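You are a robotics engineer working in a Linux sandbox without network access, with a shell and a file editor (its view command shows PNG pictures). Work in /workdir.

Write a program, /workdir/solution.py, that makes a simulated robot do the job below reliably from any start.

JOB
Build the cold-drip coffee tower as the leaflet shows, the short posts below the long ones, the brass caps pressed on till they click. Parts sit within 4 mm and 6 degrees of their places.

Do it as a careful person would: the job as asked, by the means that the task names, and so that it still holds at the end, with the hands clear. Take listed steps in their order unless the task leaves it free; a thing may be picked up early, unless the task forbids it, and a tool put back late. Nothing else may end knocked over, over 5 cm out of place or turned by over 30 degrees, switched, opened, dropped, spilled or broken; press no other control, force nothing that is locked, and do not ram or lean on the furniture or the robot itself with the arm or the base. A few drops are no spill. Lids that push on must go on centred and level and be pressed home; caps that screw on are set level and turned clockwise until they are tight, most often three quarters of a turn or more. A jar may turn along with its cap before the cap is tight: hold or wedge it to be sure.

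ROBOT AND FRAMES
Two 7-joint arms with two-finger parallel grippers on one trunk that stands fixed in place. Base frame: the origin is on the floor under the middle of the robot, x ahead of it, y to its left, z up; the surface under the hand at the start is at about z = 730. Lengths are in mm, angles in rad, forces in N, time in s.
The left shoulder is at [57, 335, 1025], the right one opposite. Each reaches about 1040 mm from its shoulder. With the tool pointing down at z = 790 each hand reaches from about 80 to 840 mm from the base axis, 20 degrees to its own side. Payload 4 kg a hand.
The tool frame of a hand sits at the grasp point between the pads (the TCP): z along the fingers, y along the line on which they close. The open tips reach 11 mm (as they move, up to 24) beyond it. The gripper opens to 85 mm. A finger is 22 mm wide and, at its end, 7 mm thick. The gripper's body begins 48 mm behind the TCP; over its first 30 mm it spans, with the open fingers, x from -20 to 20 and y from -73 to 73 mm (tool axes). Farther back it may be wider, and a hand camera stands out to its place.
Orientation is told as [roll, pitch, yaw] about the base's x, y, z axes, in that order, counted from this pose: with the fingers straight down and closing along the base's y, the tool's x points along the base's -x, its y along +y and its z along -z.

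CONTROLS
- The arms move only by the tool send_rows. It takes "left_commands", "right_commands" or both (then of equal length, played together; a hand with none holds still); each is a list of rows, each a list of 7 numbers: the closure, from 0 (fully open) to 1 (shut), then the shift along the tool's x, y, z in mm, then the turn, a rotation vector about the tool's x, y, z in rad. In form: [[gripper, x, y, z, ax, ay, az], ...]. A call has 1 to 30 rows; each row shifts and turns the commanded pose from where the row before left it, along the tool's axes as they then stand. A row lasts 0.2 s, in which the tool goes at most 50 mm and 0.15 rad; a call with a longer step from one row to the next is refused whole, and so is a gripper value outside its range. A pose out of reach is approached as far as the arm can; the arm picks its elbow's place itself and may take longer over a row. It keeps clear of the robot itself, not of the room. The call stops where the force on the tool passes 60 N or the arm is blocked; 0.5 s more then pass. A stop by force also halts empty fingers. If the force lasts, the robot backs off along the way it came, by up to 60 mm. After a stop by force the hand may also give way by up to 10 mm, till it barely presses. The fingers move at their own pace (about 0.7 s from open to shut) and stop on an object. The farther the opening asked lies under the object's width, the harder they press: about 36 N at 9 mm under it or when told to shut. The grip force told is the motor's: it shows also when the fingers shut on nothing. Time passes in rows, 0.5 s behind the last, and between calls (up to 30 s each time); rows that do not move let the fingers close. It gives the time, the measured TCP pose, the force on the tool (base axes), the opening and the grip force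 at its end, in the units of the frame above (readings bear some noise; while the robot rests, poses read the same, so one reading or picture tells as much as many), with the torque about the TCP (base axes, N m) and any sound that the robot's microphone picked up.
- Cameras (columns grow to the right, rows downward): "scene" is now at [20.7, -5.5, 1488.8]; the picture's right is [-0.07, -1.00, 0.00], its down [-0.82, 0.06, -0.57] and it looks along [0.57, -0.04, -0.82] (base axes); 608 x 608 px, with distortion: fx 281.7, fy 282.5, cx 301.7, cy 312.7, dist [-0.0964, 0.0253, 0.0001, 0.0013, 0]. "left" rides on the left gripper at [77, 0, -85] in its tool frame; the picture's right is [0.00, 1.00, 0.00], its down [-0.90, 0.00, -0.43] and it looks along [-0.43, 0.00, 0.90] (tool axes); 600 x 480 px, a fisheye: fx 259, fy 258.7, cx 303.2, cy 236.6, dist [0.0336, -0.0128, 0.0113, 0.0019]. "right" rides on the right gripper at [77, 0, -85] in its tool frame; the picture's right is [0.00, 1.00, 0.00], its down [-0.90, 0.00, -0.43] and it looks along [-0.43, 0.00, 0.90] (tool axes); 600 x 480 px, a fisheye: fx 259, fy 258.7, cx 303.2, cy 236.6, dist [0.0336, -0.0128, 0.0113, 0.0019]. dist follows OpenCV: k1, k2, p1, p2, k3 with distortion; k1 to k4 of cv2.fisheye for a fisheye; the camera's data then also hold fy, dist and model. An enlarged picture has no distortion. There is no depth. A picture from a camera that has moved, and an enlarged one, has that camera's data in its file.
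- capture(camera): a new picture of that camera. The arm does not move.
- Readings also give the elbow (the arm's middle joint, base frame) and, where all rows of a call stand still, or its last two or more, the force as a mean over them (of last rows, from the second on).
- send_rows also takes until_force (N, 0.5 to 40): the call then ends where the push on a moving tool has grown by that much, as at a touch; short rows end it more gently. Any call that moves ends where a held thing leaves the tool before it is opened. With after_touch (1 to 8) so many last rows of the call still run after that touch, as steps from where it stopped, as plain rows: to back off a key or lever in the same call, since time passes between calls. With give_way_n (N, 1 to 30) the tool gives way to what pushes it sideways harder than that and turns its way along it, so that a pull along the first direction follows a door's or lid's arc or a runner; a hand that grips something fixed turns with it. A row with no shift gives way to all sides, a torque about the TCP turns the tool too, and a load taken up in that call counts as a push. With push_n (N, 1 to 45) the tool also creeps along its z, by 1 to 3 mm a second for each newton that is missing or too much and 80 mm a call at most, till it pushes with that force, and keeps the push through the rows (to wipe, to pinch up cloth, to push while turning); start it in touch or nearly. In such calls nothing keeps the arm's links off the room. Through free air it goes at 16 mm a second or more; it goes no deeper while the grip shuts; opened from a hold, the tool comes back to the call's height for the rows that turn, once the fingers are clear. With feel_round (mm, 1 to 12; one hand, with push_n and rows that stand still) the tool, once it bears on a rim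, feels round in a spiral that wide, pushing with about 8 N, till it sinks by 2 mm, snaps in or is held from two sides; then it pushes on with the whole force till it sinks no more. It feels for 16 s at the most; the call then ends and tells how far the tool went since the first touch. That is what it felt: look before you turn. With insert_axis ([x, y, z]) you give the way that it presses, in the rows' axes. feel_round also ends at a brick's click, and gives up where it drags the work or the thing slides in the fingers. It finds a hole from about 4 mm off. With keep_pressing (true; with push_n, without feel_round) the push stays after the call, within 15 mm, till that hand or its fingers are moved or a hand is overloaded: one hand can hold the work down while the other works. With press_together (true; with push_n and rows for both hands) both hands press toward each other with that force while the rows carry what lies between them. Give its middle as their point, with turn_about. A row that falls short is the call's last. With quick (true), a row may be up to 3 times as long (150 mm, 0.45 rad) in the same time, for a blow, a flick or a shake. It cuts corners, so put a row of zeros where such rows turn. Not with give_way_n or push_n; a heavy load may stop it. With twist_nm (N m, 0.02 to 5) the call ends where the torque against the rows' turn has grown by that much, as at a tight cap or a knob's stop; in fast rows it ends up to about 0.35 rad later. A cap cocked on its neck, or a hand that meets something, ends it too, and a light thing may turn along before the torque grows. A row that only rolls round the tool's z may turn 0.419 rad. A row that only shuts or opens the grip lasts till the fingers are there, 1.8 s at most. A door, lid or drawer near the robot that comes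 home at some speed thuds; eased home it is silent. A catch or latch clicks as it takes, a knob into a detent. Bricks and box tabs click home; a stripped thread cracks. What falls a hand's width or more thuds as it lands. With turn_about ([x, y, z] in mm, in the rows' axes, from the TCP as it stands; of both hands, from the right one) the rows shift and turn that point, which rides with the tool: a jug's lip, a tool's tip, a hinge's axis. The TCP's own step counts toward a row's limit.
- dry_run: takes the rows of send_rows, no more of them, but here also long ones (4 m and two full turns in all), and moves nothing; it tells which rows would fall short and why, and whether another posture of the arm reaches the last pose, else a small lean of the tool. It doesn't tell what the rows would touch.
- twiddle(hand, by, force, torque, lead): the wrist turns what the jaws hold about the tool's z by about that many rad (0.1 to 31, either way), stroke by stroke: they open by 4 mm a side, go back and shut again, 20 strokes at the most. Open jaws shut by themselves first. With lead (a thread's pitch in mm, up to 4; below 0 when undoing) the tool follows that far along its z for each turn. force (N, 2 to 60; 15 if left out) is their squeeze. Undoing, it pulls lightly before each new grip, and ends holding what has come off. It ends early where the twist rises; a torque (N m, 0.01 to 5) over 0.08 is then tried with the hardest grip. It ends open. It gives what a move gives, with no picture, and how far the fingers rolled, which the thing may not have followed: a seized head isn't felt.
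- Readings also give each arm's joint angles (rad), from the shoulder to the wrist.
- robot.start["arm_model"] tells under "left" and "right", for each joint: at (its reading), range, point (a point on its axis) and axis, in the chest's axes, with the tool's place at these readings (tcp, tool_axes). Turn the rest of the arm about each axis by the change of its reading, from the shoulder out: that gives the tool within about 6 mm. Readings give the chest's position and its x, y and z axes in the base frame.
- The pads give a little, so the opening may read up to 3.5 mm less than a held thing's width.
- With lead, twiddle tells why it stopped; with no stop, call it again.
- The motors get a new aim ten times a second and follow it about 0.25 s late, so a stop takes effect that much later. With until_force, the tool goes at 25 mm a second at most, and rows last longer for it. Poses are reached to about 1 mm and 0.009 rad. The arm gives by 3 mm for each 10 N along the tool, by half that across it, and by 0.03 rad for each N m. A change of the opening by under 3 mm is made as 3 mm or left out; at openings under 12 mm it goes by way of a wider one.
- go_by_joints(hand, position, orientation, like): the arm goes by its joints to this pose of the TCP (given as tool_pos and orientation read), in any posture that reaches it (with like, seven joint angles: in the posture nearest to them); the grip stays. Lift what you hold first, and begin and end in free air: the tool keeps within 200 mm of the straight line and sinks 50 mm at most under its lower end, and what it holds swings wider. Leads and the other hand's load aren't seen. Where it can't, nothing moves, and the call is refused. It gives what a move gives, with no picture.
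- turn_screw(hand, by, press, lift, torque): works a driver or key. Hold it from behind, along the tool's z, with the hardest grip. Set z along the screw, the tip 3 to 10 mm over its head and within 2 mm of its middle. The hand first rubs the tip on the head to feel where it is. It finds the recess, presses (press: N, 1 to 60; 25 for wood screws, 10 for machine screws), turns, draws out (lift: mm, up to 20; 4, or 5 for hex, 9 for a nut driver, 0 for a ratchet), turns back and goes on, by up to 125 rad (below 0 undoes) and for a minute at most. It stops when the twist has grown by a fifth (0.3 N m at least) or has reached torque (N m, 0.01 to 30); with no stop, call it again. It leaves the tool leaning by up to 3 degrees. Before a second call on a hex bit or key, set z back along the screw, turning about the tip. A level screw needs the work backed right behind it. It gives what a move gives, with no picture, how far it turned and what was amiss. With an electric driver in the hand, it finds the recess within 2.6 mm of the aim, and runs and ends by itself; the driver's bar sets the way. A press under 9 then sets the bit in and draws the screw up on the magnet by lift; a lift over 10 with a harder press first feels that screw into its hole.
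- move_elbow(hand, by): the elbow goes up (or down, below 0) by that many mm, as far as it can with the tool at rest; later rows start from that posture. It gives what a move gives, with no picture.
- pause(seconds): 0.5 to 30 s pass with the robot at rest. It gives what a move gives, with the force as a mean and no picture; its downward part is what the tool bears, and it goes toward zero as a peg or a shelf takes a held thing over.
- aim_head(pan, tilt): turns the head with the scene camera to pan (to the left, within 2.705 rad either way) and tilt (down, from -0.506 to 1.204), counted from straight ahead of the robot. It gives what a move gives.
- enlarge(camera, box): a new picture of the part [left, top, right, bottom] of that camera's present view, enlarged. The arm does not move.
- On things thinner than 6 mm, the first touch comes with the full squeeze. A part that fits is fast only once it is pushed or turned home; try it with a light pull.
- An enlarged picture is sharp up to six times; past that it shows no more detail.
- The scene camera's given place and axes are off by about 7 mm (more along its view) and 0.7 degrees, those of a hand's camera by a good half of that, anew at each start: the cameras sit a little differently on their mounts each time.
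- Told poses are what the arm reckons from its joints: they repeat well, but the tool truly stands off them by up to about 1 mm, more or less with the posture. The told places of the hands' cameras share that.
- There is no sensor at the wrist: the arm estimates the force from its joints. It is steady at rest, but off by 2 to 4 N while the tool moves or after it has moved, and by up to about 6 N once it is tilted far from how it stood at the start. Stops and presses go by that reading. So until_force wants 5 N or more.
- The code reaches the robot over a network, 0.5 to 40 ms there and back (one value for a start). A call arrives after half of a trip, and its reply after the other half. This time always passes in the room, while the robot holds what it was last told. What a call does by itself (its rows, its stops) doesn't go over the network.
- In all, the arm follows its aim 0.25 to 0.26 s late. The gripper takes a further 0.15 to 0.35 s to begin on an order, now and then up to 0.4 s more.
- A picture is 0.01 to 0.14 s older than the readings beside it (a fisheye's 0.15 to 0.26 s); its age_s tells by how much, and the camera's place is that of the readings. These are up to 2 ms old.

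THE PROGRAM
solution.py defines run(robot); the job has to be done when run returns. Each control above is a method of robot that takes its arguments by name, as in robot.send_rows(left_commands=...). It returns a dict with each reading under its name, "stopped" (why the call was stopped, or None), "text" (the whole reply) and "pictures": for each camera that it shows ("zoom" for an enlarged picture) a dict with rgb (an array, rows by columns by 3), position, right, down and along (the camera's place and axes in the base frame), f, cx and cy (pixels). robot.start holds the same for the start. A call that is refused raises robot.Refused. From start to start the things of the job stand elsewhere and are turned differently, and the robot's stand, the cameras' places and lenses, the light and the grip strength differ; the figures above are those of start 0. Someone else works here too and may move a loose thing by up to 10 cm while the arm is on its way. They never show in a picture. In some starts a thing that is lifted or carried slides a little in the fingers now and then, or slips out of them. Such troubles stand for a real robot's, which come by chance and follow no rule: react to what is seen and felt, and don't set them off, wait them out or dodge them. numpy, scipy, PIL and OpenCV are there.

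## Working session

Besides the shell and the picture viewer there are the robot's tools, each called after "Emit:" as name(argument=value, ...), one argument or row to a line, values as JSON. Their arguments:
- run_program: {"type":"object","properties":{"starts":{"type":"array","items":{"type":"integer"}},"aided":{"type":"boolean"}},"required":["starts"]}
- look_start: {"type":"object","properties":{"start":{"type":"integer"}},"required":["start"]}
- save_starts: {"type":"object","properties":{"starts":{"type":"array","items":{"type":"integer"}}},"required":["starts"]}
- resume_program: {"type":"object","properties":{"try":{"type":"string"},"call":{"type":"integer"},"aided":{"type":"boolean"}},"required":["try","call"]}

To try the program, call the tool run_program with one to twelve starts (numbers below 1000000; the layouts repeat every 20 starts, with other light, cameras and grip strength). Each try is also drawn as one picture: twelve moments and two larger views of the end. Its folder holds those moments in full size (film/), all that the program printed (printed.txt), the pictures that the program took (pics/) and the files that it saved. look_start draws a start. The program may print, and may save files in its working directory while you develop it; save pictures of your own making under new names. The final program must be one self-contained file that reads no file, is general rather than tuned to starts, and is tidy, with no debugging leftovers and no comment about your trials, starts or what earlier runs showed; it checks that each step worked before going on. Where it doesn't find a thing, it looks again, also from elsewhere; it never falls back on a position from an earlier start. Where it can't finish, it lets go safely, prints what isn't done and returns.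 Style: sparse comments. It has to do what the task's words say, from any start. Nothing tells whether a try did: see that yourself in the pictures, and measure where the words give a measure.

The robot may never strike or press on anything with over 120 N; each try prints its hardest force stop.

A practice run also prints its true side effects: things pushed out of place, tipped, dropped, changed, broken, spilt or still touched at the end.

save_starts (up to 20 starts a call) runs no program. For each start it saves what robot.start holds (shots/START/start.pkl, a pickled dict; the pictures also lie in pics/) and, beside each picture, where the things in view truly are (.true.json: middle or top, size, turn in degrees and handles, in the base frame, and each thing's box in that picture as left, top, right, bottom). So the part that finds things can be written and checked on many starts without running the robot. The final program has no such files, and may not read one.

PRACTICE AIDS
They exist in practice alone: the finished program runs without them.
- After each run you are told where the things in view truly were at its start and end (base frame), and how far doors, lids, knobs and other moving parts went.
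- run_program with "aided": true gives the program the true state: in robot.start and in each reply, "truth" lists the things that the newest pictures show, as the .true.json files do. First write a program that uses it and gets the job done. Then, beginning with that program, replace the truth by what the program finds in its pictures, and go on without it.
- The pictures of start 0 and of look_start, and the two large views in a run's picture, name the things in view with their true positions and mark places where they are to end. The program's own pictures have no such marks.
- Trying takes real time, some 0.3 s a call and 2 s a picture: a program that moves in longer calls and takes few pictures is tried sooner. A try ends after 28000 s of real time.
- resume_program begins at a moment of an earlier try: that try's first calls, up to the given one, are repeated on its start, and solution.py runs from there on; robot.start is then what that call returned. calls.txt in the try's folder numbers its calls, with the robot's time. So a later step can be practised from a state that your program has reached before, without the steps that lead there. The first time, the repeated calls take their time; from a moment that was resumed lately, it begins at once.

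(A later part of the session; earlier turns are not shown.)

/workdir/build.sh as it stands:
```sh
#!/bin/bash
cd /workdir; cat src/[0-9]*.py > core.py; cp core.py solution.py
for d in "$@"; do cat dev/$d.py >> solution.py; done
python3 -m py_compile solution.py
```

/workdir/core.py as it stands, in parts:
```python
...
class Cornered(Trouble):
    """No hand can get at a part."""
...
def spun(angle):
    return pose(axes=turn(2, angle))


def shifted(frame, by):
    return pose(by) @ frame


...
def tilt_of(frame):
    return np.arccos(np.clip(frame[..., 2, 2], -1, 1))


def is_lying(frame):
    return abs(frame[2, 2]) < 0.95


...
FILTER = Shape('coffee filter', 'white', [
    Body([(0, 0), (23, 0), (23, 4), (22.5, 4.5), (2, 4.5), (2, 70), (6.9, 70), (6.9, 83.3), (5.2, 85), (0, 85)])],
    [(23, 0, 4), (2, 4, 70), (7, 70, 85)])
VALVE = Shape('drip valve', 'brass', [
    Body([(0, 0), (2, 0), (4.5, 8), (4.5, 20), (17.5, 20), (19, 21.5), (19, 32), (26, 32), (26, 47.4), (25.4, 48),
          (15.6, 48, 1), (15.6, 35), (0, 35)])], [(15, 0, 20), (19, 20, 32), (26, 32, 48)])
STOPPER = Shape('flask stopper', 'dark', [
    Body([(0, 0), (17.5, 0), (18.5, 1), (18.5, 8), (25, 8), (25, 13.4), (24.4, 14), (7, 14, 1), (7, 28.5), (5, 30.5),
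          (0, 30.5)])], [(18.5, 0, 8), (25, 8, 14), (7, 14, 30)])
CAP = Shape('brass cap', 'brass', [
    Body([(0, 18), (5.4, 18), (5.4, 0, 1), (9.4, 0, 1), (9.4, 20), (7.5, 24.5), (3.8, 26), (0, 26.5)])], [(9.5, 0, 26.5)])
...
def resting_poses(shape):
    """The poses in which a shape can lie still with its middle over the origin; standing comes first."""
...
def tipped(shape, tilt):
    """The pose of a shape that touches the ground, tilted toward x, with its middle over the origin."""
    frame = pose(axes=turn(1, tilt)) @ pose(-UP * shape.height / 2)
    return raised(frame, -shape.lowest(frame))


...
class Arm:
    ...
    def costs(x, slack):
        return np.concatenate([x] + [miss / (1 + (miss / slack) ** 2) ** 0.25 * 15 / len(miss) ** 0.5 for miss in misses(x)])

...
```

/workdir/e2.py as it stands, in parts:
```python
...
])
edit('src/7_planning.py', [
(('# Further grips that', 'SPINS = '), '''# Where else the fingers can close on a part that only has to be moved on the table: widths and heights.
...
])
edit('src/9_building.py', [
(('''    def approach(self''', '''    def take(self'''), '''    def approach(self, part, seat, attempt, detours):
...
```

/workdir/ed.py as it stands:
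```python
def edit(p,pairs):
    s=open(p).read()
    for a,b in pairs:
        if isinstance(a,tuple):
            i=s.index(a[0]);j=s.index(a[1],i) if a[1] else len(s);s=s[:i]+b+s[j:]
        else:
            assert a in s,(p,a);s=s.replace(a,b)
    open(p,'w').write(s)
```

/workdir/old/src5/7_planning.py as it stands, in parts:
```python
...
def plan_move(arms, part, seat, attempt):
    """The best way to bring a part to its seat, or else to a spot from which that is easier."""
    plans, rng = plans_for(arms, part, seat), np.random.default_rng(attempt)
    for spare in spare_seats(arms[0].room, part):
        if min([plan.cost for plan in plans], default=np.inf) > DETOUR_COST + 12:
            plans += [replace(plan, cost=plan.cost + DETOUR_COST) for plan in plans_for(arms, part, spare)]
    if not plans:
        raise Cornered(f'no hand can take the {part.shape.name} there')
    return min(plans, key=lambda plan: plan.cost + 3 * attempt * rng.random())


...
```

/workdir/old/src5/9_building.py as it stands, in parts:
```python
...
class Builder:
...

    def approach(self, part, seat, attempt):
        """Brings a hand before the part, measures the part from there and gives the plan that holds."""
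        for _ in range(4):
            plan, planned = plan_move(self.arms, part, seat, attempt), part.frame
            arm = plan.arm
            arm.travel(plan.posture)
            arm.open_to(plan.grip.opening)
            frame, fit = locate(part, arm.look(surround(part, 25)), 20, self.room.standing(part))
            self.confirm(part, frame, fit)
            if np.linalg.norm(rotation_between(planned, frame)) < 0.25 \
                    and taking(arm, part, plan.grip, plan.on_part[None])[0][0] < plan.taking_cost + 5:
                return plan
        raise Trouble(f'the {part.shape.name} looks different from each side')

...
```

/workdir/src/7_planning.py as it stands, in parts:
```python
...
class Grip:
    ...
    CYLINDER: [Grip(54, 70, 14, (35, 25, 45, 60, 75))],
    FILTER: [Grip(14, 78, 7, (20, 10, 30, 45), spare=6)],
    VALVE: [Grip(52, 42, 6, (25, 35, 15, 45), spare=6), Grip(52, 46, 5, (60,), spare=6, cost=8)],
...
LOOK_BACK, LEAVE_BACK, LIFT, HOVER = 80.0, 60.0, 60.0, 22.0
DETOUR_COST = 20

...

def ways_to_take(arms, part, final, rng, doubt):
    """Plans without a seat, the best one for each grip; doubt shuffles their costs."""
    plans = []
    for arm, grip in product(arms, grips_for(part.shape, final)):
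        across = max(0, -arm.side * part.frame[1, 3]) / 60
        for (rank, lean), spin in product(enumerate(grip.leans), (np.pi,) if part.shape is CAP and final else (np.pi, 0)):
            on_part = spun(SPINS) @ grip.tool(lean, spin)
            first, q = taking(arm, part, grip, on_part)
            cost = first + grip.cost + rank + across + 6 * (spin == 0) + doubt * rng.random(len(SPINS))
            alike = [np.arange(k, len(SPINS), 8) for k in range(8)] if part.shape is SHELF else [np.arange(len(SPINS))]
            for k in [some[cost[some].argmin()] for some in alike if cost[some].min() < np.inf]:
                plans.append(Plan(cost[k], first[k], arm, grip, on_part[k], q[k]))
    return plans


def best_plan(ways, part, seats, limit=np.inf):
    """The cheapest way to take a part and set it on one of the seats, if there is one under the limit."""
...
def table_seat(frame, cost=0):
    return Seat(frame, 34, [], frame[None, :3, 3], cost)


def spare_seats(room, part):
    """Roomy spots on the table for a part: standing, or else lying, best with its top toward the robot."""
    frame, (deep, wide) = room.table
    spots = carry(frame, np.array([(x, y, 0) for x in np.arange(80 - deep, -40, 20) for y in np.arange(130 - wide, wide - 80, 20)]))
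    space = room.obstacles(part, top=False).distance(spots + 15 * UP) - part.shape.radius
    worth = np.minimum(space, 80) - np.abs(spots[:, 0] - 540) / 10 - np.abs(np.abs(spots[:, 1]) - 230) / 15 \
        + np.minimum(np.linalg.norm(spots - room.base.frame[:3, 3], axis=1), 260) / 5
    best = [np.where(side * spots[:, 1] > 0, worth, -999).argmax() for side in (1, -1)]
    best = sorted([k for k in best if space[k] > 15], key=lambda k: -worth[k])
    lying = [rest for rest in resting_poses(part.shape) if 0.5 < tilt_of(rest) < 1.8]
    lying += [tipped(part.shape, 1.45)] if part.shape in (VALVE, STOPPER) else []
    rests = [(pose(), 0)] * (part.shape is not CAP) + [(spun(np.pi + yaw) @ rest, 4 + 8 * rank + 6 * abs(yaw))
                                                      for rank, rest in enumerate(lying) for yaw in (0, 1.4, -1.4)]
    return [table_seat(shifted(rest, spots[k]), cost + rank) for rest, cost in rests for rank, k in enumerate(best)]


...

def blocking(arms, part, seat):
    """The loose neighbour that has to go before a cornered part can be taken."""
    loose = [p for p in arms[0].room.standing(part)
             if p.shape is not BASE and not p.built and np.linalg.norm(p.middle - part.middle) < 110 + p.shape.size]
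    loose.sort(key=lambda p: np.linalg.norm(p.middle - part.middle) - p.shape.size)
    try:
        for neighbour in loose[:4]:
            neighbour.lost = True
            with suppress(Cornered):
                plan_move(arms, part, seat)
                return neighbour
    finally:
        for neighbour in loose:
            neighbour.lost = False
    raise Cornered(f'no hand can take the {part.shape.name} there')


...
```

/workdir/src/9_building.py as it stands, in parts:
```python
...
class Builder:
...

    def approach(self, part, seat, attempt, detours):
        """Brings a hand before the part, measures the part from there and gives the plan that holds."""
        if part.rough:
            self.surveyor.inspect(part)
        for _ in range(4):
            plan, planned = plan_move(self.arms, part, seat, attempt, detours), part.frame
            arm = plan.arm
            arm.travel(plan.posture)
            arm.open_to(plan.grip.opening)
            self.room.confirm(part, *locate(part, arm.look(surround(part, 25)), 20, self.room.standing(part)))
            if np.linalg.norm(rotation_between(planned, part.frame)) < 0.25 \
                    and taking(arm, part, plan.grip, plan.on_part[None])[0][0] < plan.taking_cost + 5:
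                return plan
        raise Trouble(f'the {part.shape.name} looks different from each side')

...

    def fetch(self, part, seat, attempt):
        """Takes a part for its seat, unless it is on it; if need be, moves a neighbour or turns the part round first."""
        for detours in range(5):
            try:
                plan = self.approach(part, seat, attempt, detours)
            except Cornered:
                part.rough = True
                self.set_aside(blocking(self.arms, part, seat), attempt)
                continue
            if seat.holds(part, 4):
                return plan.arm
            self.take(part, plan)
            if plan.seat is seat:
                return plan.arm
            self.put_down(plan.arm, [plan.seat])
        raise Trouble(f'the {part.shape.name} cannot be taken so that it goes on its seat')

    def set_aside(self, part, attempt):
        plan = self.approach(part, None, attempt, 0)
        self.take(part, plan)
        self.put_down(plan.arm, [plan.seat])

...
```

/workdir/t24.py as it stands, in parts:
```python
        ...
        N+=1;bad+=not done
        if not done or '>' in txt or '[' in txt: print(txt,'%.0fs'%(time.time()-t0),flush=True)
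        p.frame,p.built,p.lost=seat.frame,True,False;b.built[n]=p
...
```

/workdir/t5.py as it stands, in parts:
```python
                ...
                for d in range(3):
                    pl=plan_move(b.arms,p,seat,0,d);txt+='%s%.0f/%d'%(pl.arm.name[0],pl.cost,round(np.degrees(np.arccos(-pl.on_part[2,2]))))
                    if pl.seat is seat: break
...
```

```bash
cd /workdir && python3 - <<'E'
from ed import edit
edit('src/7_planning.py', [
(('    lying = [rest for rest in resting', 'def blocking'), '''    rests = resting_poses(part.shape)[part.shape is CAP:] + ([tipped(part.shape, 1.45)] if part.shape in (VALVE, STOPPER) else [])
    return [table_seat(shifted(spun(np.pi + yaw) @ rest, spots[k]), 4 * tilt_of(rest) + 4 * abs(yaw) + rank)
            for rest in rests[:1 if part.shape.flat else None] for yaw in ((0, 1.4, -1.4) if is_lying(rest) else (0,))
            for rank, k in enumerate(best)]


def onward_cost(arms, part, spare, seat):
    """What it would cost to bring a part from a spare seat to its own."""
    frame, part.frame = part.frame, spare.frame
    plan = best_plan(ways_to_take(arms, part, True), part, [seat])
    part.frame = frame
    return plan.cost if plan else 60 + 20 * tilt_of(spare.frame) + 200 * (np.abs(frame - spare.frame).max() < 25)


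def plan_move(arms, part, seat, attempt=0):
    """The best way to bring a part to its seat, or else, or if it has none, to a spare one."""
    plan = seat and best_plan(ways_to_take(arms, part, True, attempt), part, [seat])
    if not plan or plan.cost > DETOUR_COST + 12:
        ways, spares = ways_to_take(arms, part, False, attempt), spare_seats(arms[0].room, part)
        for spare in spares if ways and seat else ():
            spare.cost += DETOUR_COST + onward_cost(arms, part, spare, seat)
        plan = best_plan(ways, part, spares, plan.cost if plan else np.inf) or plan
    if not plan:
        raise Cornered(f'no hand can take the {part.shape.name} there')
    return plan


'''),
('''def ways_to_take(arms, part, final, rng, doubt):
    """Plans without a seat, the best one for each grip; doubt shuffles their costs."""
    plans = []
''','''def ways_to_take(arms, part, final, attempt=0):
    """Plans without a seat, the best one for each grip; failed attempts shuffle their costs."""
    plans, rng = [], np.random.default_rng(attempt)
'''),
('doubt * rng.random','3 * attempt * rng.random'),
('DETOUR_COST = 20','DETOUR_COST = 12'),
('if not plan or plan.cost > DETOUR_COST + 12','if not plan or plan.cost > DETOUR_COST + 18'),
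('''    FILTER: [Grip(14, 78, 7, (20, 10, 30, 45), spare=6)],''','''    FILTER: [Grip(14, 78, 7, (20, 10, 30, 45), spare=6), Grip(14, 78, 2, (60, 75), spare=6, cost=12)],'''),
('''    """Roomy spots on the table for a part: standing, or else lying, best with its top toward the robot."""''','''    """Roomy spots on the table for a part, best standing, or else with its top toward the robot."""'''),
])
edit('src/9_building.py', [
('def approach(self, part, seat, attempt, detours)','def approach(self, part, seat, attempt)'),
('seat, attempt, detours)','seat, attempt)'),('for detours in range(5)','for _ in range(5)'),('self.approach(part, None, attempt, 0)','self.approach(part, None, attempt)'),
])
E
sed -i 's/seat,0,d)/seat,0)/' t5.py t24.py; sed -i "s/if not done or '>' in txt or '\[' in txt/if not done or txt.count('>')>2 or '[' in txt/" t24.py
./build.sh; timeout 570 python3 t24.py 1 4 5 6 7 8 9 10 11 > o1.txt 2>&1 & timeout 570 python3 t24.py 0 0 1 2 3 12 13 14 15 > o2.txt 2>&1; wait; cat o1.txt o2.txt
```

```text
4 glass carafe at [501. -77.] (base [635. -52.]) t180 y164: r45 w68/120 >t101 r7 w68/55  10s
4 short post at [521.  43.] (base [635. -52.]) t90 y101: l47 w20/105 >t90 l14 w20/70  6s
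4 short post at [576.  57.] (base [635. -52.]) t90 y-146: l20 w20/70  0s
4 short post at [528. -17.] (base [635. -52.]) t90 y-88: r42 w20/60 >t0 l1 w20/20  8s
4 round shelf at [ 693. -273.] (base [635. -52.]) t0 y0: r1 w68/0  1s
4 glass cylinder at [ 488. -155.] (base [635. -52.]) t90 y-129: r6 w54/75  0s
4 coffee filter at [ 557. -170.] (base [635. -52.]) t101 y-62: r14 w14/75  0s
4 long post at [525. 247.] (base [635. -52.]) t90 y76: l9 w20/70  0s
4 long post at [638.  78.] (base [635. -52.]) t90 y2: l36 w20/90 >t0 l1 w20/20  8s
4 long post at [570.  58.] (base [635. -52.]) t90 y-120: l34 w20/90 >t0 r1 w20/20  8s
4 round shelf at [729. 155.] (base [635. -52.]) t0 y0: l4 w68/12  1s
4 brass cap at [840.  73.] (base [635. -52.]) t90 y102: NONE 1s
4 brass cap at [557.  50.] (base [635. -52.]) t90 y-80: l42 w19/120 >t90 l9 w19/70  2s
4 brass cap at [516. 207.] (base [635. -52.]) t90 y-111: l9 w19/70  0s
4 drip valve at [ 568. -323.] (base [635. -52.]) t180 y48: r43 w38/135 >t83 l3 w52/35  9s
4 water flask at [ 681. -381.] (base [635. -52.]) t109 y54: r3 w71/80  0s
4 flask stopper at [ 634. -461.] (base [635. -52.]) t180 y45: r42 w50/120 >t83 r6 w14/40  11s
5 glass carafe at [473. 111.] (base [534.   0.]) t180 y141: l39 w68/150 >t101 l6 w68/55  10s
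5 short post at [414.  60.] (base [534.   0.]) t90 y-90: l18 w20/70  0s
5 short post at [295. 125.] (base [534.   0.]) t90 y161: l33 w20/75 >t0 l1 w20/20  8s
5 short post at [266.  92.] (base [534.   0.]) t90 y-157: l31 w20/75 >t0 l1 w20/20  7s
5 round shelf at [ 627. -151.] (base [534.   0.]) t0 y0: r1 w68/0  1s
5 glass cylinder at [ 496. -173.] (base [534.   0.]) t180 y27: r38 w54/135 >t90 l5 w54/60  8s
5 coffee filter at [ 405. -121.] (base [534.   0.]) t180 y12: r48 w46/120 >t101 r19 w14/75  5s
5 long post at [417.  81.] (base [534.   0.]) t90 y-118: l30 w20/90 >t0 r1 w20/20  8s
5 long post at [372. 154.] (base [534.   0.]) t90 y24: l23 w20/75 >t0 r1 w20/20  7s
5 long post at [373. 174.] (base [534.   0.]) t90 y-87: r17 w20/70  0s
5 round shelf at [589. 185.] (base [534.   0.]) t0 y0: l1 w68/0  1s
5 brass cap at [472.  83.] (base [534.   0.]) t90 y77: NONE 1s
5 brass cap at [522. 315.] (base [534.   0.]) t90 y110: l8 w19/70  0s
5 brass cap at [468. 371.] (base [534.   0.]) t90 y159: l15 w19/70  0s
5 drip valve at [ 486. -179.] (base [534.   0.]) t180 y128: l57 w38/150 >t83 l15 w52/60  9s
5 water flask at [ 679. -291.] (base [534.   0.]) t109 y-59: r27 w71/105 >t90 r2 w71/60  15s
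5 flask stopper at [381.  -3.] (base [534.   0.]) t140 y71: l40 w50/90 >t47 l1 w14/30  12s
6 glass carafe at [724. -74.] (base [606.  -2.]) t101 y172: r8 w68/65  1s
6 short post at [604. 111.] (base [606.  -2.]) t90 y-18: l62 w20/90 >t90 l18 w20/70  6s
6 short post at [550. 214.] (base [606.  -2.]) t90 y78: l62 w20/90 >t90 l16 w20/70  6s
6 short post at [505. 353.] (base [606.  -2.]) t90 y50: l22 w20/70  0s
6 round shelf at [803. -83.] (base [606.  -2.]) t0 y0: r4 w68/12  1s
6 glass cylinder at [ 552. -173.] (base [606.  -2.]) t180 y142: r37 w54/120 >t90 r6 w54/75  8s
6 coffee filter at [ 652. -179.] (base [606.  -2.]) t101 y-85: r18 w14/75  0s
6 long post at [585. 129.] (base [606.  -2.]) t90 y35: [long post] l10 w20/70  14s
6 long post at [493. 118.] (base [606.  -2.]) t90 y96: l10 w20/70  0s
6 long post at [ 556. -202.] (base [606.  -2.]) t90 y49: r24 w20/70  0s
6 round shelf at [732. 210.] (base [606.  -2.]) t0 y0: l2 w68/0  1s
6 brass cap at [526. 265.] (base [606.  -2.]) t90 y-91: l8 w19/70  0s
6 brass cap at [471.  49.] (base [606.  -2.]) t90 y-101: l40 w19/90 >t90 l9 w19/70  2s
6 brass cap at [619. 152.] (base [606.  -2.]) t90 y-95: l41 w19/120 >t90 l9 w19/70  2s
6 drip valve at [ 728. -255.] (base [606.  -2.]) t52 y50: r5 w52/45  0s
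6 water flask at [ 793. -256.] (base [606.  -2.]) t90 y149: r1 w71/60  1s
6 flask stopper at [ 653. -111.] (base [606.  -2.]) t180 y47: r54 w50/150 >t140 l18 w50/75  12s
7 glass carafe at [467.  51.] (base [590.   5.]) t180 y-32: l49 w68/135 >t101 l10 w68/65  11s
7 short post at [463.  69.] (base [590.   5.]) t90 y27: l21 w20/70  0s
7 short post at [484. 211.] (base [590.   5.]) t90 y84: [long post] l47 w20/75 >t0 l1 w20/20  23s
7 short post at [588. 129.] (base [590.   5.]) t90 y-6: l25 w20/70  0s
7 round shelf at [ 482. -230.] (base [590.   5.]) t0 y0: r10 w68/12  2s
7 glass cylinder at [ 604. -126.] (base [590.   5.]) t90 y-33: r5 w54/75  0s
7 coffee filter at [540. 144.] (base [590.   5.]) t101 y1: l42 w14/90 >t0 l1 w14/20  6s
7 long post at [590. 368.] (base [590.   5.]) t90 y-169: l24 w20/90 >t0 r1 w20/20  7s
7 long post at [539. 265.] (base [590.   5.]) t90 y91: l9 w20/70  0s
7 long post at [407.  94.] (base [590.   5.]) t90 y-129: l12 w20/70  0s
7 round shelf at [685. 338.] (base [590.   5.]) t0 y0: l1 w68/0  1s
7 brass cap at [415. -20.] (base [590.   5.]) t90 y114: r9 w19/70  0s
7 brass cap at [504. 293.] (base [590.   5.]) t90 y-47: l8 w19/70  0s
7 brass cap at [521.  82.] (base [590.   5.]) t90 y-93: NONE 2s
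7 drip valve at [ 556. -126.] (base [590.   5.]) t180 y27: l52 w38/150 >t83 l9 w52/45  9s
7 water flask at [ 585. -229.] (base [590.   5.]) t180 y141: r32 w71/120 >t109 r3 w71/70  16s
7 flask stopper at [ 552. -249.] (base [590.   5.]) t140 y-89: r38 w50/120 >t83 r5 w14/40  11s
8 glass carafe at [379.  79.] (base [490.   5.]) t180 y-103: l46 w68/150 >t101 l16 w47/90  10s
8 short post at [337. 265.] (base [490.   5.]) t90 y-24: l64 w20/90 >t90 l13 w20/70  6s
8 short post at [334.  58.] (base [490.   5.]) t90 y-100: l15 w20/70  0s
8 short post at [349. 107.] (base [490.   5.]) t90 y39: l121 w20/105 >t90 l33 w20/75 >t0 l1 w20/20  15s
8 round shelf at [600. 187.] (base [490.   5.]) t0 y0: l1 w68/0  1s
8 glass cylinder at [ 348. -161.] (base [490.   5.]) t180 y12: r42 w54/135 >t90 l5 w54/60  9s
8 coffee filter at [318. -84.] (base [490.   5.]) t101 y-126: l33 w14/90 >t0 r1 w14/20  6s
8 long post at [486. 256.] (base [490.   5.]) t90 y110: l10 w20/70  0s
8 long post at [448. 276.] (base [490.   5.]) t90 y-113: l25 w20/90 >t0 r1 w20/20  8s
8 long post at [586. 120.] (base [490.   5.]) t90 y-23: l57 w20/90 >t90 r23 w20/70  7s
8 round shelf at [ 564. -191.] (base [490.   5.]) t0 y0: r1 w68/0  2s
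8 brass cap at [602. 172.] (base [490.   5.]) t90 y53: l34 w19/90 >t90 l9 w19/70  2s
8 brass cap at [475. 131.] (base [490.   5.]) t90 y70: l8 w19/70  0s
8 brass cap at [649. 138.] (base [490.   5.]) t90 y-78: l65 w19/105 >t90 l15 w19/70  2s
8 drip valve at [644. -31.] (base [490.   5.]) t52 y121: NONE 3s
8 water flask at [ 473. -255.] (base [490.   5.]) t90 y20: r1 w71/60  0s
8 flask stopper at [ 294. -319.] (base [490.   5.]) t47 y47: r0 w14/30  1s
9 glass carafe at [565.  19.] (base [690. -45.]) t101 y-22: r8 w68/65  0s
9 short post at [486.  36.] (base [690. -45.]) t90 y-106: l14 w20/70  0s
9 short post at [609.  18.] (base [690. -45.]) t90 y-133: NONE 8s
9 short post at [556.  29.] (base [690. -45.]) t90 y-51: l22 w20/75 >t0 l2 w20/20  8s
9 round shelf at [ 622. -243.] (base [690. -45.]) t0 y0: r1 w68/0  1s
9 glass cylinder at [ 575. -243.] (base [690. -45.]) t90 y-5: r5 w54/75  0s
9 coffee filter at [ 567. -180.] (base [690. -45.]) t180 y-72: r47 w46/120 >t101 r18 w14/75  6s
9 long post at [613. 125.] (base [690. -45.]) t90 y48: l34 w20/90 >t0 r1 w20/20  8s
9 long post at [522. 183.] (base [690. -45.]) t90 y-109: l10 w20/70  0s
9 long post at [607. 279.] (base [690. -45.]) t90 y-15: l13 w20/70  0s
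9 round shelf at [734. 222.] (base [690. -45.]) t0 y0: l6 w68/18  1s
9 brass cap at [570. 223.] (base [690. -45.]) t90 y95: l8 w19/70  0s
9 brass cap at [498. 429.] (base [690. -45.]) t90 y-61: l9 w19/70  0s
9 brass cap at [553. 241.] (base [690. -45.]) t90 y76: l9 w19/70  0s
9 drip valve at [ 750. -381.] (base [690. -45.]) t52 y55: r2 w52/35  0s
9 water flask at [ 672. -255.] (base [690. -45.]) t180 y23: r30 w71/120 >t90 r2 w71/60  16s
9 flask stopper at [ 562. -180.] (base [690. -45.]) t47 y148: r1 w14/30  1s
10 glass carafe at [525. -91.] (base [682. -99.]) t180 y138: r37 w68/135 >t101 r10 w68/65  11s
10 short post at [534.  93.] (base [682. -99.]) t90 y120: r55 w20/105 >t90 r17 w20/70  7s
10 short post at [415. 201.] (base [682. -99.]) t90 y-24: l48 w20/90 >t90 r16 w20/70  6s
10 short post at [435.  37.] (base [682. -99.]) t90 y116: l34 w20/90 >t0 r1 w20/20  8s
10 round shelf at [ 661. -280.] (base [682. -99.]) t0 y0: r1 w68/0  1s
10 glass cylinder at [ 637. -207.] (base [682. -99.]) t180 y55: r37 w54/135 >t90 r6 w54/75  8s
10 coffee filter at [ 550. -231.] (base [682. -99.]) t180 y-61: r49 w46/135 >t101 r15 w14/75  6s
10 long post at [578.  18.] (base [682. -99.]) t90 y-89: l28 w20/90 >t0 r1 w20/20  8s
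10 long post at [506.  81.] (base [682. -99.]) t90 y127: l11 w20/70  0s
10 long post at [ 566. -255.] (base [682. -99.]) t90 y-32: r10 w20/70  0s
10 round shelf at [637. 101.] (base [682. -99.]) t0 y0: r5 w68/6  2s
10 brass cap at [623. 155.] (base [682. -99.]) t90 y105: l8 w19/70  0s
10 brass cap at [598. 128.] (base [682. -99.]) t90 y169: l9 w19/70  0s
10 brass cap at [733.  42.] (base [682. -99.]) t90 y33: l45 w19/90 >t90 l9 w19/70  2s
10 drip valve at [ 464. -145.] (base [682. -99.]) t180 y60: r42 w38/135 >t83 l6 w52/45  9s
10 water flask at [ 603. -397.] (base [682. -99.]) t90 y-9: r2 w71/70  0s
10 flask stopper at [ 732. -209.] (base [682. -99.]) t180 y-62: r47 w50/135 >t83 l8 w14/40  12s
11 glass carafe at [535. -37.] (base [649.   7.]) t180 y127: r35 w68/120 >t101 r7 w68/55  11s
11 short post at [381. 177.] (base [649.   7.]) t90 y153: l24 w20/90 >t0 r1 w20/20  8s
11 short post at [542. 147.] (base [649.   7.]) t90 y175: l13 w20/70  0s
11 short post at [522. 239.] (base [649.   7.]) t90 y-100: l18 w20/70  0s
11 round shelf at [ 699. -172.] (base [649.   7.]) t0 y0: r1 w68/0  1s
11 glass cylinder at [ 732. -118.] (base [649.   7.]) t180 y91: r35 w54/150 >t90 l3 w54/45  7s
11 coffee filter at [531. -42.] (base [649.   7.]) t180 y57: r46 w46/105 >t101 r15 w14/75  6s
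11 long post at [766.  25.] (base [649.   7.]) t90 y-59: NONE 2s
11 long post at [470. -41.] (base [649.   7.]) t90 y-173: r10 w20/70  0s
11 long post at [600. 356.] (base [649.   7.]) t90 y69: l9 w20/70  0s
11 round shelf at [661. 247.] (base [649.   7.]) t0 y0: l3 w68/6  1s
11 brass cap at [663. 261.] (base [649.   7.]) t90 y49: l9 w19/70  0s
11 brass cap at [595. 301.] (base [649.   7.]) t90 y-19: l8 w19/70  0s
11 brass cap at [464. 324.] (base [649.   7.]) t90 y-82: l8 w19/70  0s
11 drip valve at [ 614. -357.] (base [649.   7.]) t180 y39: r39 w38/135 >t83 l2 w52/35  9s
11 water flask at [ 633. -199.] (base [649.   7.]) t60 y164: r1 w71/60  2s
11 flask stopper at [ 609. -211.] (base [649.   7.]) t47 y-31: r1 w14/30  1s
6 of 136
0 glass carafe at [ 538. -105.] (base [640. -45.]) t180 y-66: r40 w68/135 >t101 r11 w68/55  9s
0 short post at [427.  68.] (base [640. -45.]) t90 y-111: l14 w20/70  0s
0 short post at [491.  40.] (base [640. -45.]) t90 y-24: l25 w20/70  0s
0 short post at [470. 132.] (base [640. -45.]) t90 y-9: l41 w20/90 >t90 r11 w20/70  6s
0 round shelf at [746. 195.] (base [640. -45.]) t0 y0: l1 w68/0  1s
0 glass cylinder at [ 555. -153.] (base [640. -45.]) t180 y82: r40 w54/135 >t90 r6 w54/75  8s
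0 coffee filter at [ 659. -429.] (base [640. -45.]) t101 y-60: l155 w46/150 >t101 l41 w14/90 >t0 r1 w14/20  11s
0 long post at [542.  61.] (base [640. -45.]) t90 y21: l40 w20/105 >t90 l11 w20/70  7s
0 long post at [ 520. -133.] (base [640. -45.]) t90 y-80: r10 w20/70  0s
0 long post at [592. 166.] (base [640. -45.]) t90 y-176: l10 w20/70  0s
0 round shelf at [582. 154.] (base [640. -45.]) t0 y0: l4 w68/12  2s
0 brass cap at [639.  66.] (base [640. -45.]) t90 y71: l12 w19/70  0s
0 brass cap at [638. 186.] (base [640. -45.]) t90 y-12: l9 w19/80  0s
0 brass cap at [478. 262.] (base [640. -45.]) t90 y-43: l8 w19/70  0s
0 drip valve at [ 774. -153.] (base [640. -45.]) t180 y41: r39 w38/135 >t83 l2 w52/35  9s
0 water flask at [ 871. -276.] (base [640. -45.]) t109 y-6: r31 w71/135 >t109 r3 w71/70  14s
0 flask stopper at [ 509. -384.] (base [640. -45.]) t47 y172: r1 w14/30  1s
1 glass carafe at [ 448. -183.] (base [581. -34.]) t180 y34: r38 w68/135 >t101 r11 w68/65  9s
1 short post at [397. 102.] (base [581. -34.]) t90 y-63: l19 w20/70  0s
1 short post at [429. 180.] (base [581. -34.]) t90 y-155: l11 w20/70  0s
1 short post at [455. 129.] (base [581. -34.]) t90 y-98: l30 w20/75 >t0 l1 w20/20  7s
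1 round shelf at [506. 123.] (base [581. -34.]) t0 y0: [long post] l1 w68/0  17s
1 glass cylinder at [468.  70.] (base [581. -34.]) t90 y123: l6 w54/75  0s
1 coffee filter at [ 432. -187.] (base [581. -34.]) t101 y26: r46 w14/90 >t0 l1 w14/20  6s
1 long post at [540. 248.] (base [581. -34.]) t90 y154: l28 w20/90 >t0 r1 w20/20  7s
1 long post at [525. 228.] (base [581. -34.]) t90 y-114: l14 w20/70  0s
1 long post at [512. 145.] (base [581. -34.]) t90 y-63: l25 w20/90 >t0 r1 w20/20  7s
1 round shelf at [ 653. -210.] (base [581. -34.]) t0 y0: r1 w68/0  1s
1 brass cap at [641. 215.] (base [581. -34.]) t90 y-5: l10 w19/80  0s
1 brass cap at [486. 299.] (base [581. -34.]) t90 y129: l9 w19/70  0s
1 brass cap at [609. 161.] (base [581. -34.]) t90 y-134: l16 w19/80  0s
1 drip valve at [ 661. -117.] (base [581. -34.]) t180 y-95: r162 w38/150 >t180 l46 w52/120 >t83 l2 w52/35  18s
1 water flask at [ 641. -254.] (base [581. -34.]) t90 y-55: r2 w71/60  0s
1 flask stopper at [ 618. -254.] (base [581. -34.]) t180 y-22: l41 w50/135 >t83 l4 w14/40  12s
2 glass carafe at [491. -88.] (base [619. -31.]) t180 y42: l41 w68/120 >t101 l10 w68/65  9s
2 short post at [457.  97.] (base [619. -31.]) t90 y-139: l13 w20/70  0s
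2 short post at [588. 156.] (base [619. -31.]) t90 y95: l45 w20/75 >t0 l1 w20/20  7s
2 short post at [426.  96.] (base [619. -31.]) t90 y72: l17 w20/70  0s
2 round shelf at [639. 142.] (base [619. -31.]) t0 y0: l1 w68/0  2s
2 glass cylinder at [ 465. -104.] (base [619. -31.]) t90 y-49: r5 w54/75  0s
2 coffee filter at [ 530. -279.] (base [619. -31.]) t180 y80: r50 w46/120 >t101 l15 w14/75  6s
2 long post at [658. 115.] (base [619. -31.]) t90 y-73: l44 w20/105 >t90 r9 w20/70  6s
2 long post at [563. 176.] (base [619. -31.]) t90 y-25: l9 w20/70  0s
2 long post at [562.  78.] (base [619. -31.]) t90 y175: l11 w20/70  0s
2 round shelf at [ 563. -218.] (base [619. -31.]) t0 y0: r1 w68/0  1s
2 brass cap at [431. 201.] (base [619. -31.]) t90 y-119: l8 w19/70  0s
2 brass cap at [583. 187.] (base [619. -31.]) t90 y128: l9 w19/70  0s
2 brass cap at [509. 304.] (base [619. -31.]) t90 y9: l8 w19/70  0s
2 drip valve at [ 441. -198.] (base [619. -31.]) t52 y168: r2 w52/25  0s
2 water flask at [ 556. -387.] (base [619. -31.]) t90 y114: r1 w71/60  1s
2 flask stopper at [ 655. -151.] (base [619. -31.]) t140 y63: l51 w37/150 >t83 l3 w14/30  11s
3 glass carafe at [542. -96.] (base [596.  20.]) t180 y145: r35 w68/135 >t101 r8 w68/65  11s
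3 short post at [406. 139.] (base [596.  20.]) t90 y47: l40 w20/105 >t90 r13 w20/70  7s
3 short post at [529. 204.] (base [596.  20.]) t90 y152: l46 w20/105 >t90 r10 w20/70  6s
3 short post at [469. 363.] (base [596.  20.]) t90 y24: l20 w20/70  0s
3 round shelf at [667. 284.] (base [596.  20.]) t0 y0: l1 w68/0  1s
3 glass cylinder at [ 373. -114.] (base [596.  20.]) t180 y-138: r34 w54/135 >t90 r6 w54/75  9s
3 coffee filter at [ 509. -173.] (base [596.  20.]) t101 y-96: r22 w14/75  0s
3 long post at [541. 249.] (base [596.  20.]) t90 y66: l26 w20/75 >t0 l1 w20/20  8s
3 long post at [539. 236.] (base [596.  20.]) t90 y72: l22 w20/90 >t0 r1 w20/20  8s
3 long post at [478.  20.] (base [596.  20.]) t90 y-95: r31 w20/45 >t0 l1 w20/20  8s
3 round shelf at [ 702. -135.] (base [596.  20.]) t0 y0: r2 w68/0  1s
3 brass cap at [499. -70.] (base [596.  20.]) t90 y-80: r9 w19/70  0s
3 brass cap at [614. 181.] (base [596.  20.]) t90 y-94: l39 w19/105 >t90 l10 w19/70  2s
3 brass cap at [579. 382.] (base [596.  20.]) t90 y40: l8 w19/70  0s
3 drip valve at [ 575. -105.] (base [596.  20.]) t52 y156: r11 w52/45  1s
3 water flask at [ 516. -291.] (base [596.  20.]) t90 y-101: r3 w71/70  1s
3 flask stopper at [483. -98.] (base [596.  20.]) t180 y-1: l37 w50/135 >t83 l3 w14/30  13s
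12 glass carafe at [475. -45.] (base [590.   5.]) t180 y27: r46 w68/135 >t101 r11 w68/65  11s
12 short post at [486.  27.] (base [590.   5.]) t90 y65: l40 w20/60 >t0 l1 w20/20  8s
12 short post at [437. 136.] (base [590.   5.]) t90 y121: l33 w20/60 >t0 r1 w20/20  8s
12 short post at [447.  38.] (base [590.   5.]) t90 y-152: r12 w20/70  0s
12 round shelf at [ 801. -217.] (base [590.   5.]) t0 y0: r2 w68/0  1s
12 glass cylinder at [486. -73.] (base [590.   5.]) t180 y-32: r39 w54/120 >t90 r5 w54/75  9s
12 coffee filter at [ 487. -286.] (base [590.   5.]) t101 y118: r15 w14/75  0s
12 long post at [437. 229.] (base [590.   5.]) t90 y-71: l10 w20/70  0s
12 long post at [495. 297.] (base [590.   5.]) t90 y-122: l19 w20/70  0s
12 long post at [562. 178.] (base [590.   5.]) t90 y136: l36 w20/90 >t0 r1 w20/20  8s
12 round shelf at [595. 195.] (base [590.   5.]) t0 y0: l1 w68/0  1s
12 brass cap at [667. 329.] (base [590.   5.]) t90 y105: l8 w19/70  0s
12 brass cap at [515. 303.] (base [590.   5.]) t90 y155: l9 w19/70  0s
12 brass cap at [407. 153.] (base [590.   5.]) t90 y10: l9 w19/70  0s
12 drip valve at [ 639. -174.] (base [590.   5.]) t180 y34: l56 w38/150 >t83 l14 w52/60  11s
12 water flask at [ 674. -161.] (base [590.   5.]) t60 y-66: r1 w71/60  1s
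12 flask stopper at [ 542. -410.] (base [590.   5.]) t47 y5: r1 w14/30  1s
13 glass carafe at [551. -94.] (base [651.  -3.]) t180 y-178: r41 w68/135 >t101 r8 w68/65  10s
13 short post at [491. 105.] (base [651.  -3.]) t90 y-22: l32 w20/90 >t0 r1 w20/20  8s
13 short post at [472. 131.] (base [651.  -3.]) t90 y-51: l28 w20/60 >t0 l1 w20/20  8s
13 short post at [560.  90.] (base [651.  -3.]) t90 y-158: r14 w20/70  0s
13 round shelf at [645. 311.] (base [651.  -3.]) t0 y0: l1 w68/0  1s
13 glass cylinder at [ 563. -117.] (base [651.  -3.]) t180 y107: r36 w54/135 >t90 r6 w54/75  9s
13 coffee filter at [475.   2.] (base [651.  -3.]) t180 y-55: r50 w46/120 >t101 r15 w14/75  6s
13 long post at [735. 140.] (base [651.  -3.]) t90 y-25: l24 w20/90 >t0 r1 w20/20  7s
13 long post at [531.  47.] (base [651.  -3.]) t90 y46: l37 w20/90 >t0 l1 w20/20  9s
13 long post at [584. 150.] (base [651.  -3.]) t90 y-173: l10 w20/70  0s
13 round shelf at [ 432. -110.] (base [651.  -3.]) t0 y0: r4 w68/6  2s
13 brass cap at [803.  49.] (base [651.  -3.]) t90 y113: NONE 1s
13 brass cap at [511. 258.] (base [651.  -3.]) t90 y47: l8 w19/70  0s
13 brass cap at [445. 119.] (base [651.  -3.]) t90 y39: l9 w19/70  0s
13 drip valve at [ 492. -200.] (base [651.  -3.]) t180 y88: r41 w38/135 >t83 l2 w52/35  10s
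13 water flask at [ 755. -222.] (base [651.  -3.]) t60 y143: r1 w71/60  1s
13 flask stopper at [ 581. -229.] (base [651.  -3.]) t140 y62: r40 w37/135 >t83 l1 w14/30  12s
14 glass carafe at [ 615. -111.] (base [640.   5.]) t180 y144: r37 w68/120 >t101 r7 w68/65  11s
14 short post at [536. 279.] (base [640.   5.]) t90 y134: l21 w20/70  0s
14 short post at [483. 249.] (base [640.   5.]) t90 y-34: l42 w20/90 >t90 l13 w20/70  5s
14 short post at [458.  87.] (base [640.   5.]) t90 y94: l16 w20/70  0s
14 round shelf at [ 765. -120.] (base [640.   5.]) t0 y0: r1 w68/0  1s
14 glass cylinder at [507. -91.] (base [640.   5.]) t90 y-59: r9 w54/45  0s
14 coffee filter at [ 546. -176.] (base [640.   5.]) t180 y9: r46 w46/105 >t101 r15 w14/75  6s
14 long post at [504. 340.] (base [640.   5.]) t90 y-97: l12 w20/70  0s
14 long post at [533.  65.] (base [640.   5.]) t90 y-156: l10 w20/70  0s
14 long post at [525. 133.] (base [640.   5.]) t90 y108: l11 w20/70  0s
14 round shelf at [705. 198.] (base [640.   5.]) t0 y0: l4 w68/6  1s
14 brass cap at [486.  96.] (base [640.   5.]) t90 y166: l9 w19/70  0s
14 brass cap at [598. 188.] (base [640.   5.]) t90 y-72: l34 w19/105 >t90 l9 w19/70  2s
14 brass cap at [593. 154.] (base [640.   5.]) t90 y-44: l37 w19/105 >t90 l9 w19/70  2s
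14 drip valve at [ 712. -243.] (base [640.   5.]) t52 y-100: r8 w52/35  0s
14 water flask at [ 551. -252.] (base [640.   5.]) t60 y147: r1 w71/60  1s
14 flask stopper at [ 571. -363.] (base [640.   5.]) t140 y150: r22 w50/75  0s
15 glass carafe at [521.  -9.] (base [687.  10.]) t180 y-10: l44 w68/90 >t101 l9 w68/65  9s
15 short post at [470. 302.] (base [687.  10.]) t90 y133: l15 w20/70  0s
15 short post at [659. 115.] (base [687.  10.]) t90 y18: l48 w20/75 >t0 l1 w20/20  7s
15 short post at [579.  99.] (base [687.  10.]) t90 y70: l44 w20/105 >t90 l12 w20/70  6s
15 round shelf at [772. 200.] (base [687.  10.]) t0 y0: l1 w68/0  1s
15 glass cylinder at [ 575. -110.] (base [687.  10.]) t180 y-122: r38 w54/120 >t90 r5 w54/60  8s
15 coffee filter at [ 643. -362.] (base [687.  10.]) t180 y170: r46 w46/120 >t101 r16 w14/75  5s
15 long post at [576. 257.] (base [687.  10.]) t90 y-98: l36 w20/90 >t0 r2 w20/30  7s
15 long post at [615. 111.] (base [687.  10.]) t90 y-153: l29 w20/60 >t0 r1 w20/20  8s
15 long post at [617. 150.] (base [687.  10.]) t90 y-117: l23 w20/90 >t0 l1 w20/20  8s
15 round shelf at [ 611. -250.] (base [687.  10.]) t0 y0: r5 w68/18  1s
15 brass cap at [502. 467.] (base [687.  10.]) t90 y-88: l8 w19/70  0s
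15 brass cap at [561. 309.] (base [687.  10.]) t90 y-38: l8 w19/70  0s
15 brass cap at [594. 126.] (base [687.  10.]) t90 y-27: l40 w19/105 >t90 l9 w19/70  2s
15 drip valve at [ 739. -244.] (base [687.  10.]) t52 y117: r2 w52/35  0s
15 water flask at [ 745. -156.] (base [687.  10.]) t90 y-9: r26 w71/90 >t60 r1 w71/60  18s
15 flask stopper at [ 519. -271.] (base [687.  10.]) t47 y-58: r1 w14/30  1s
1 of 136
```

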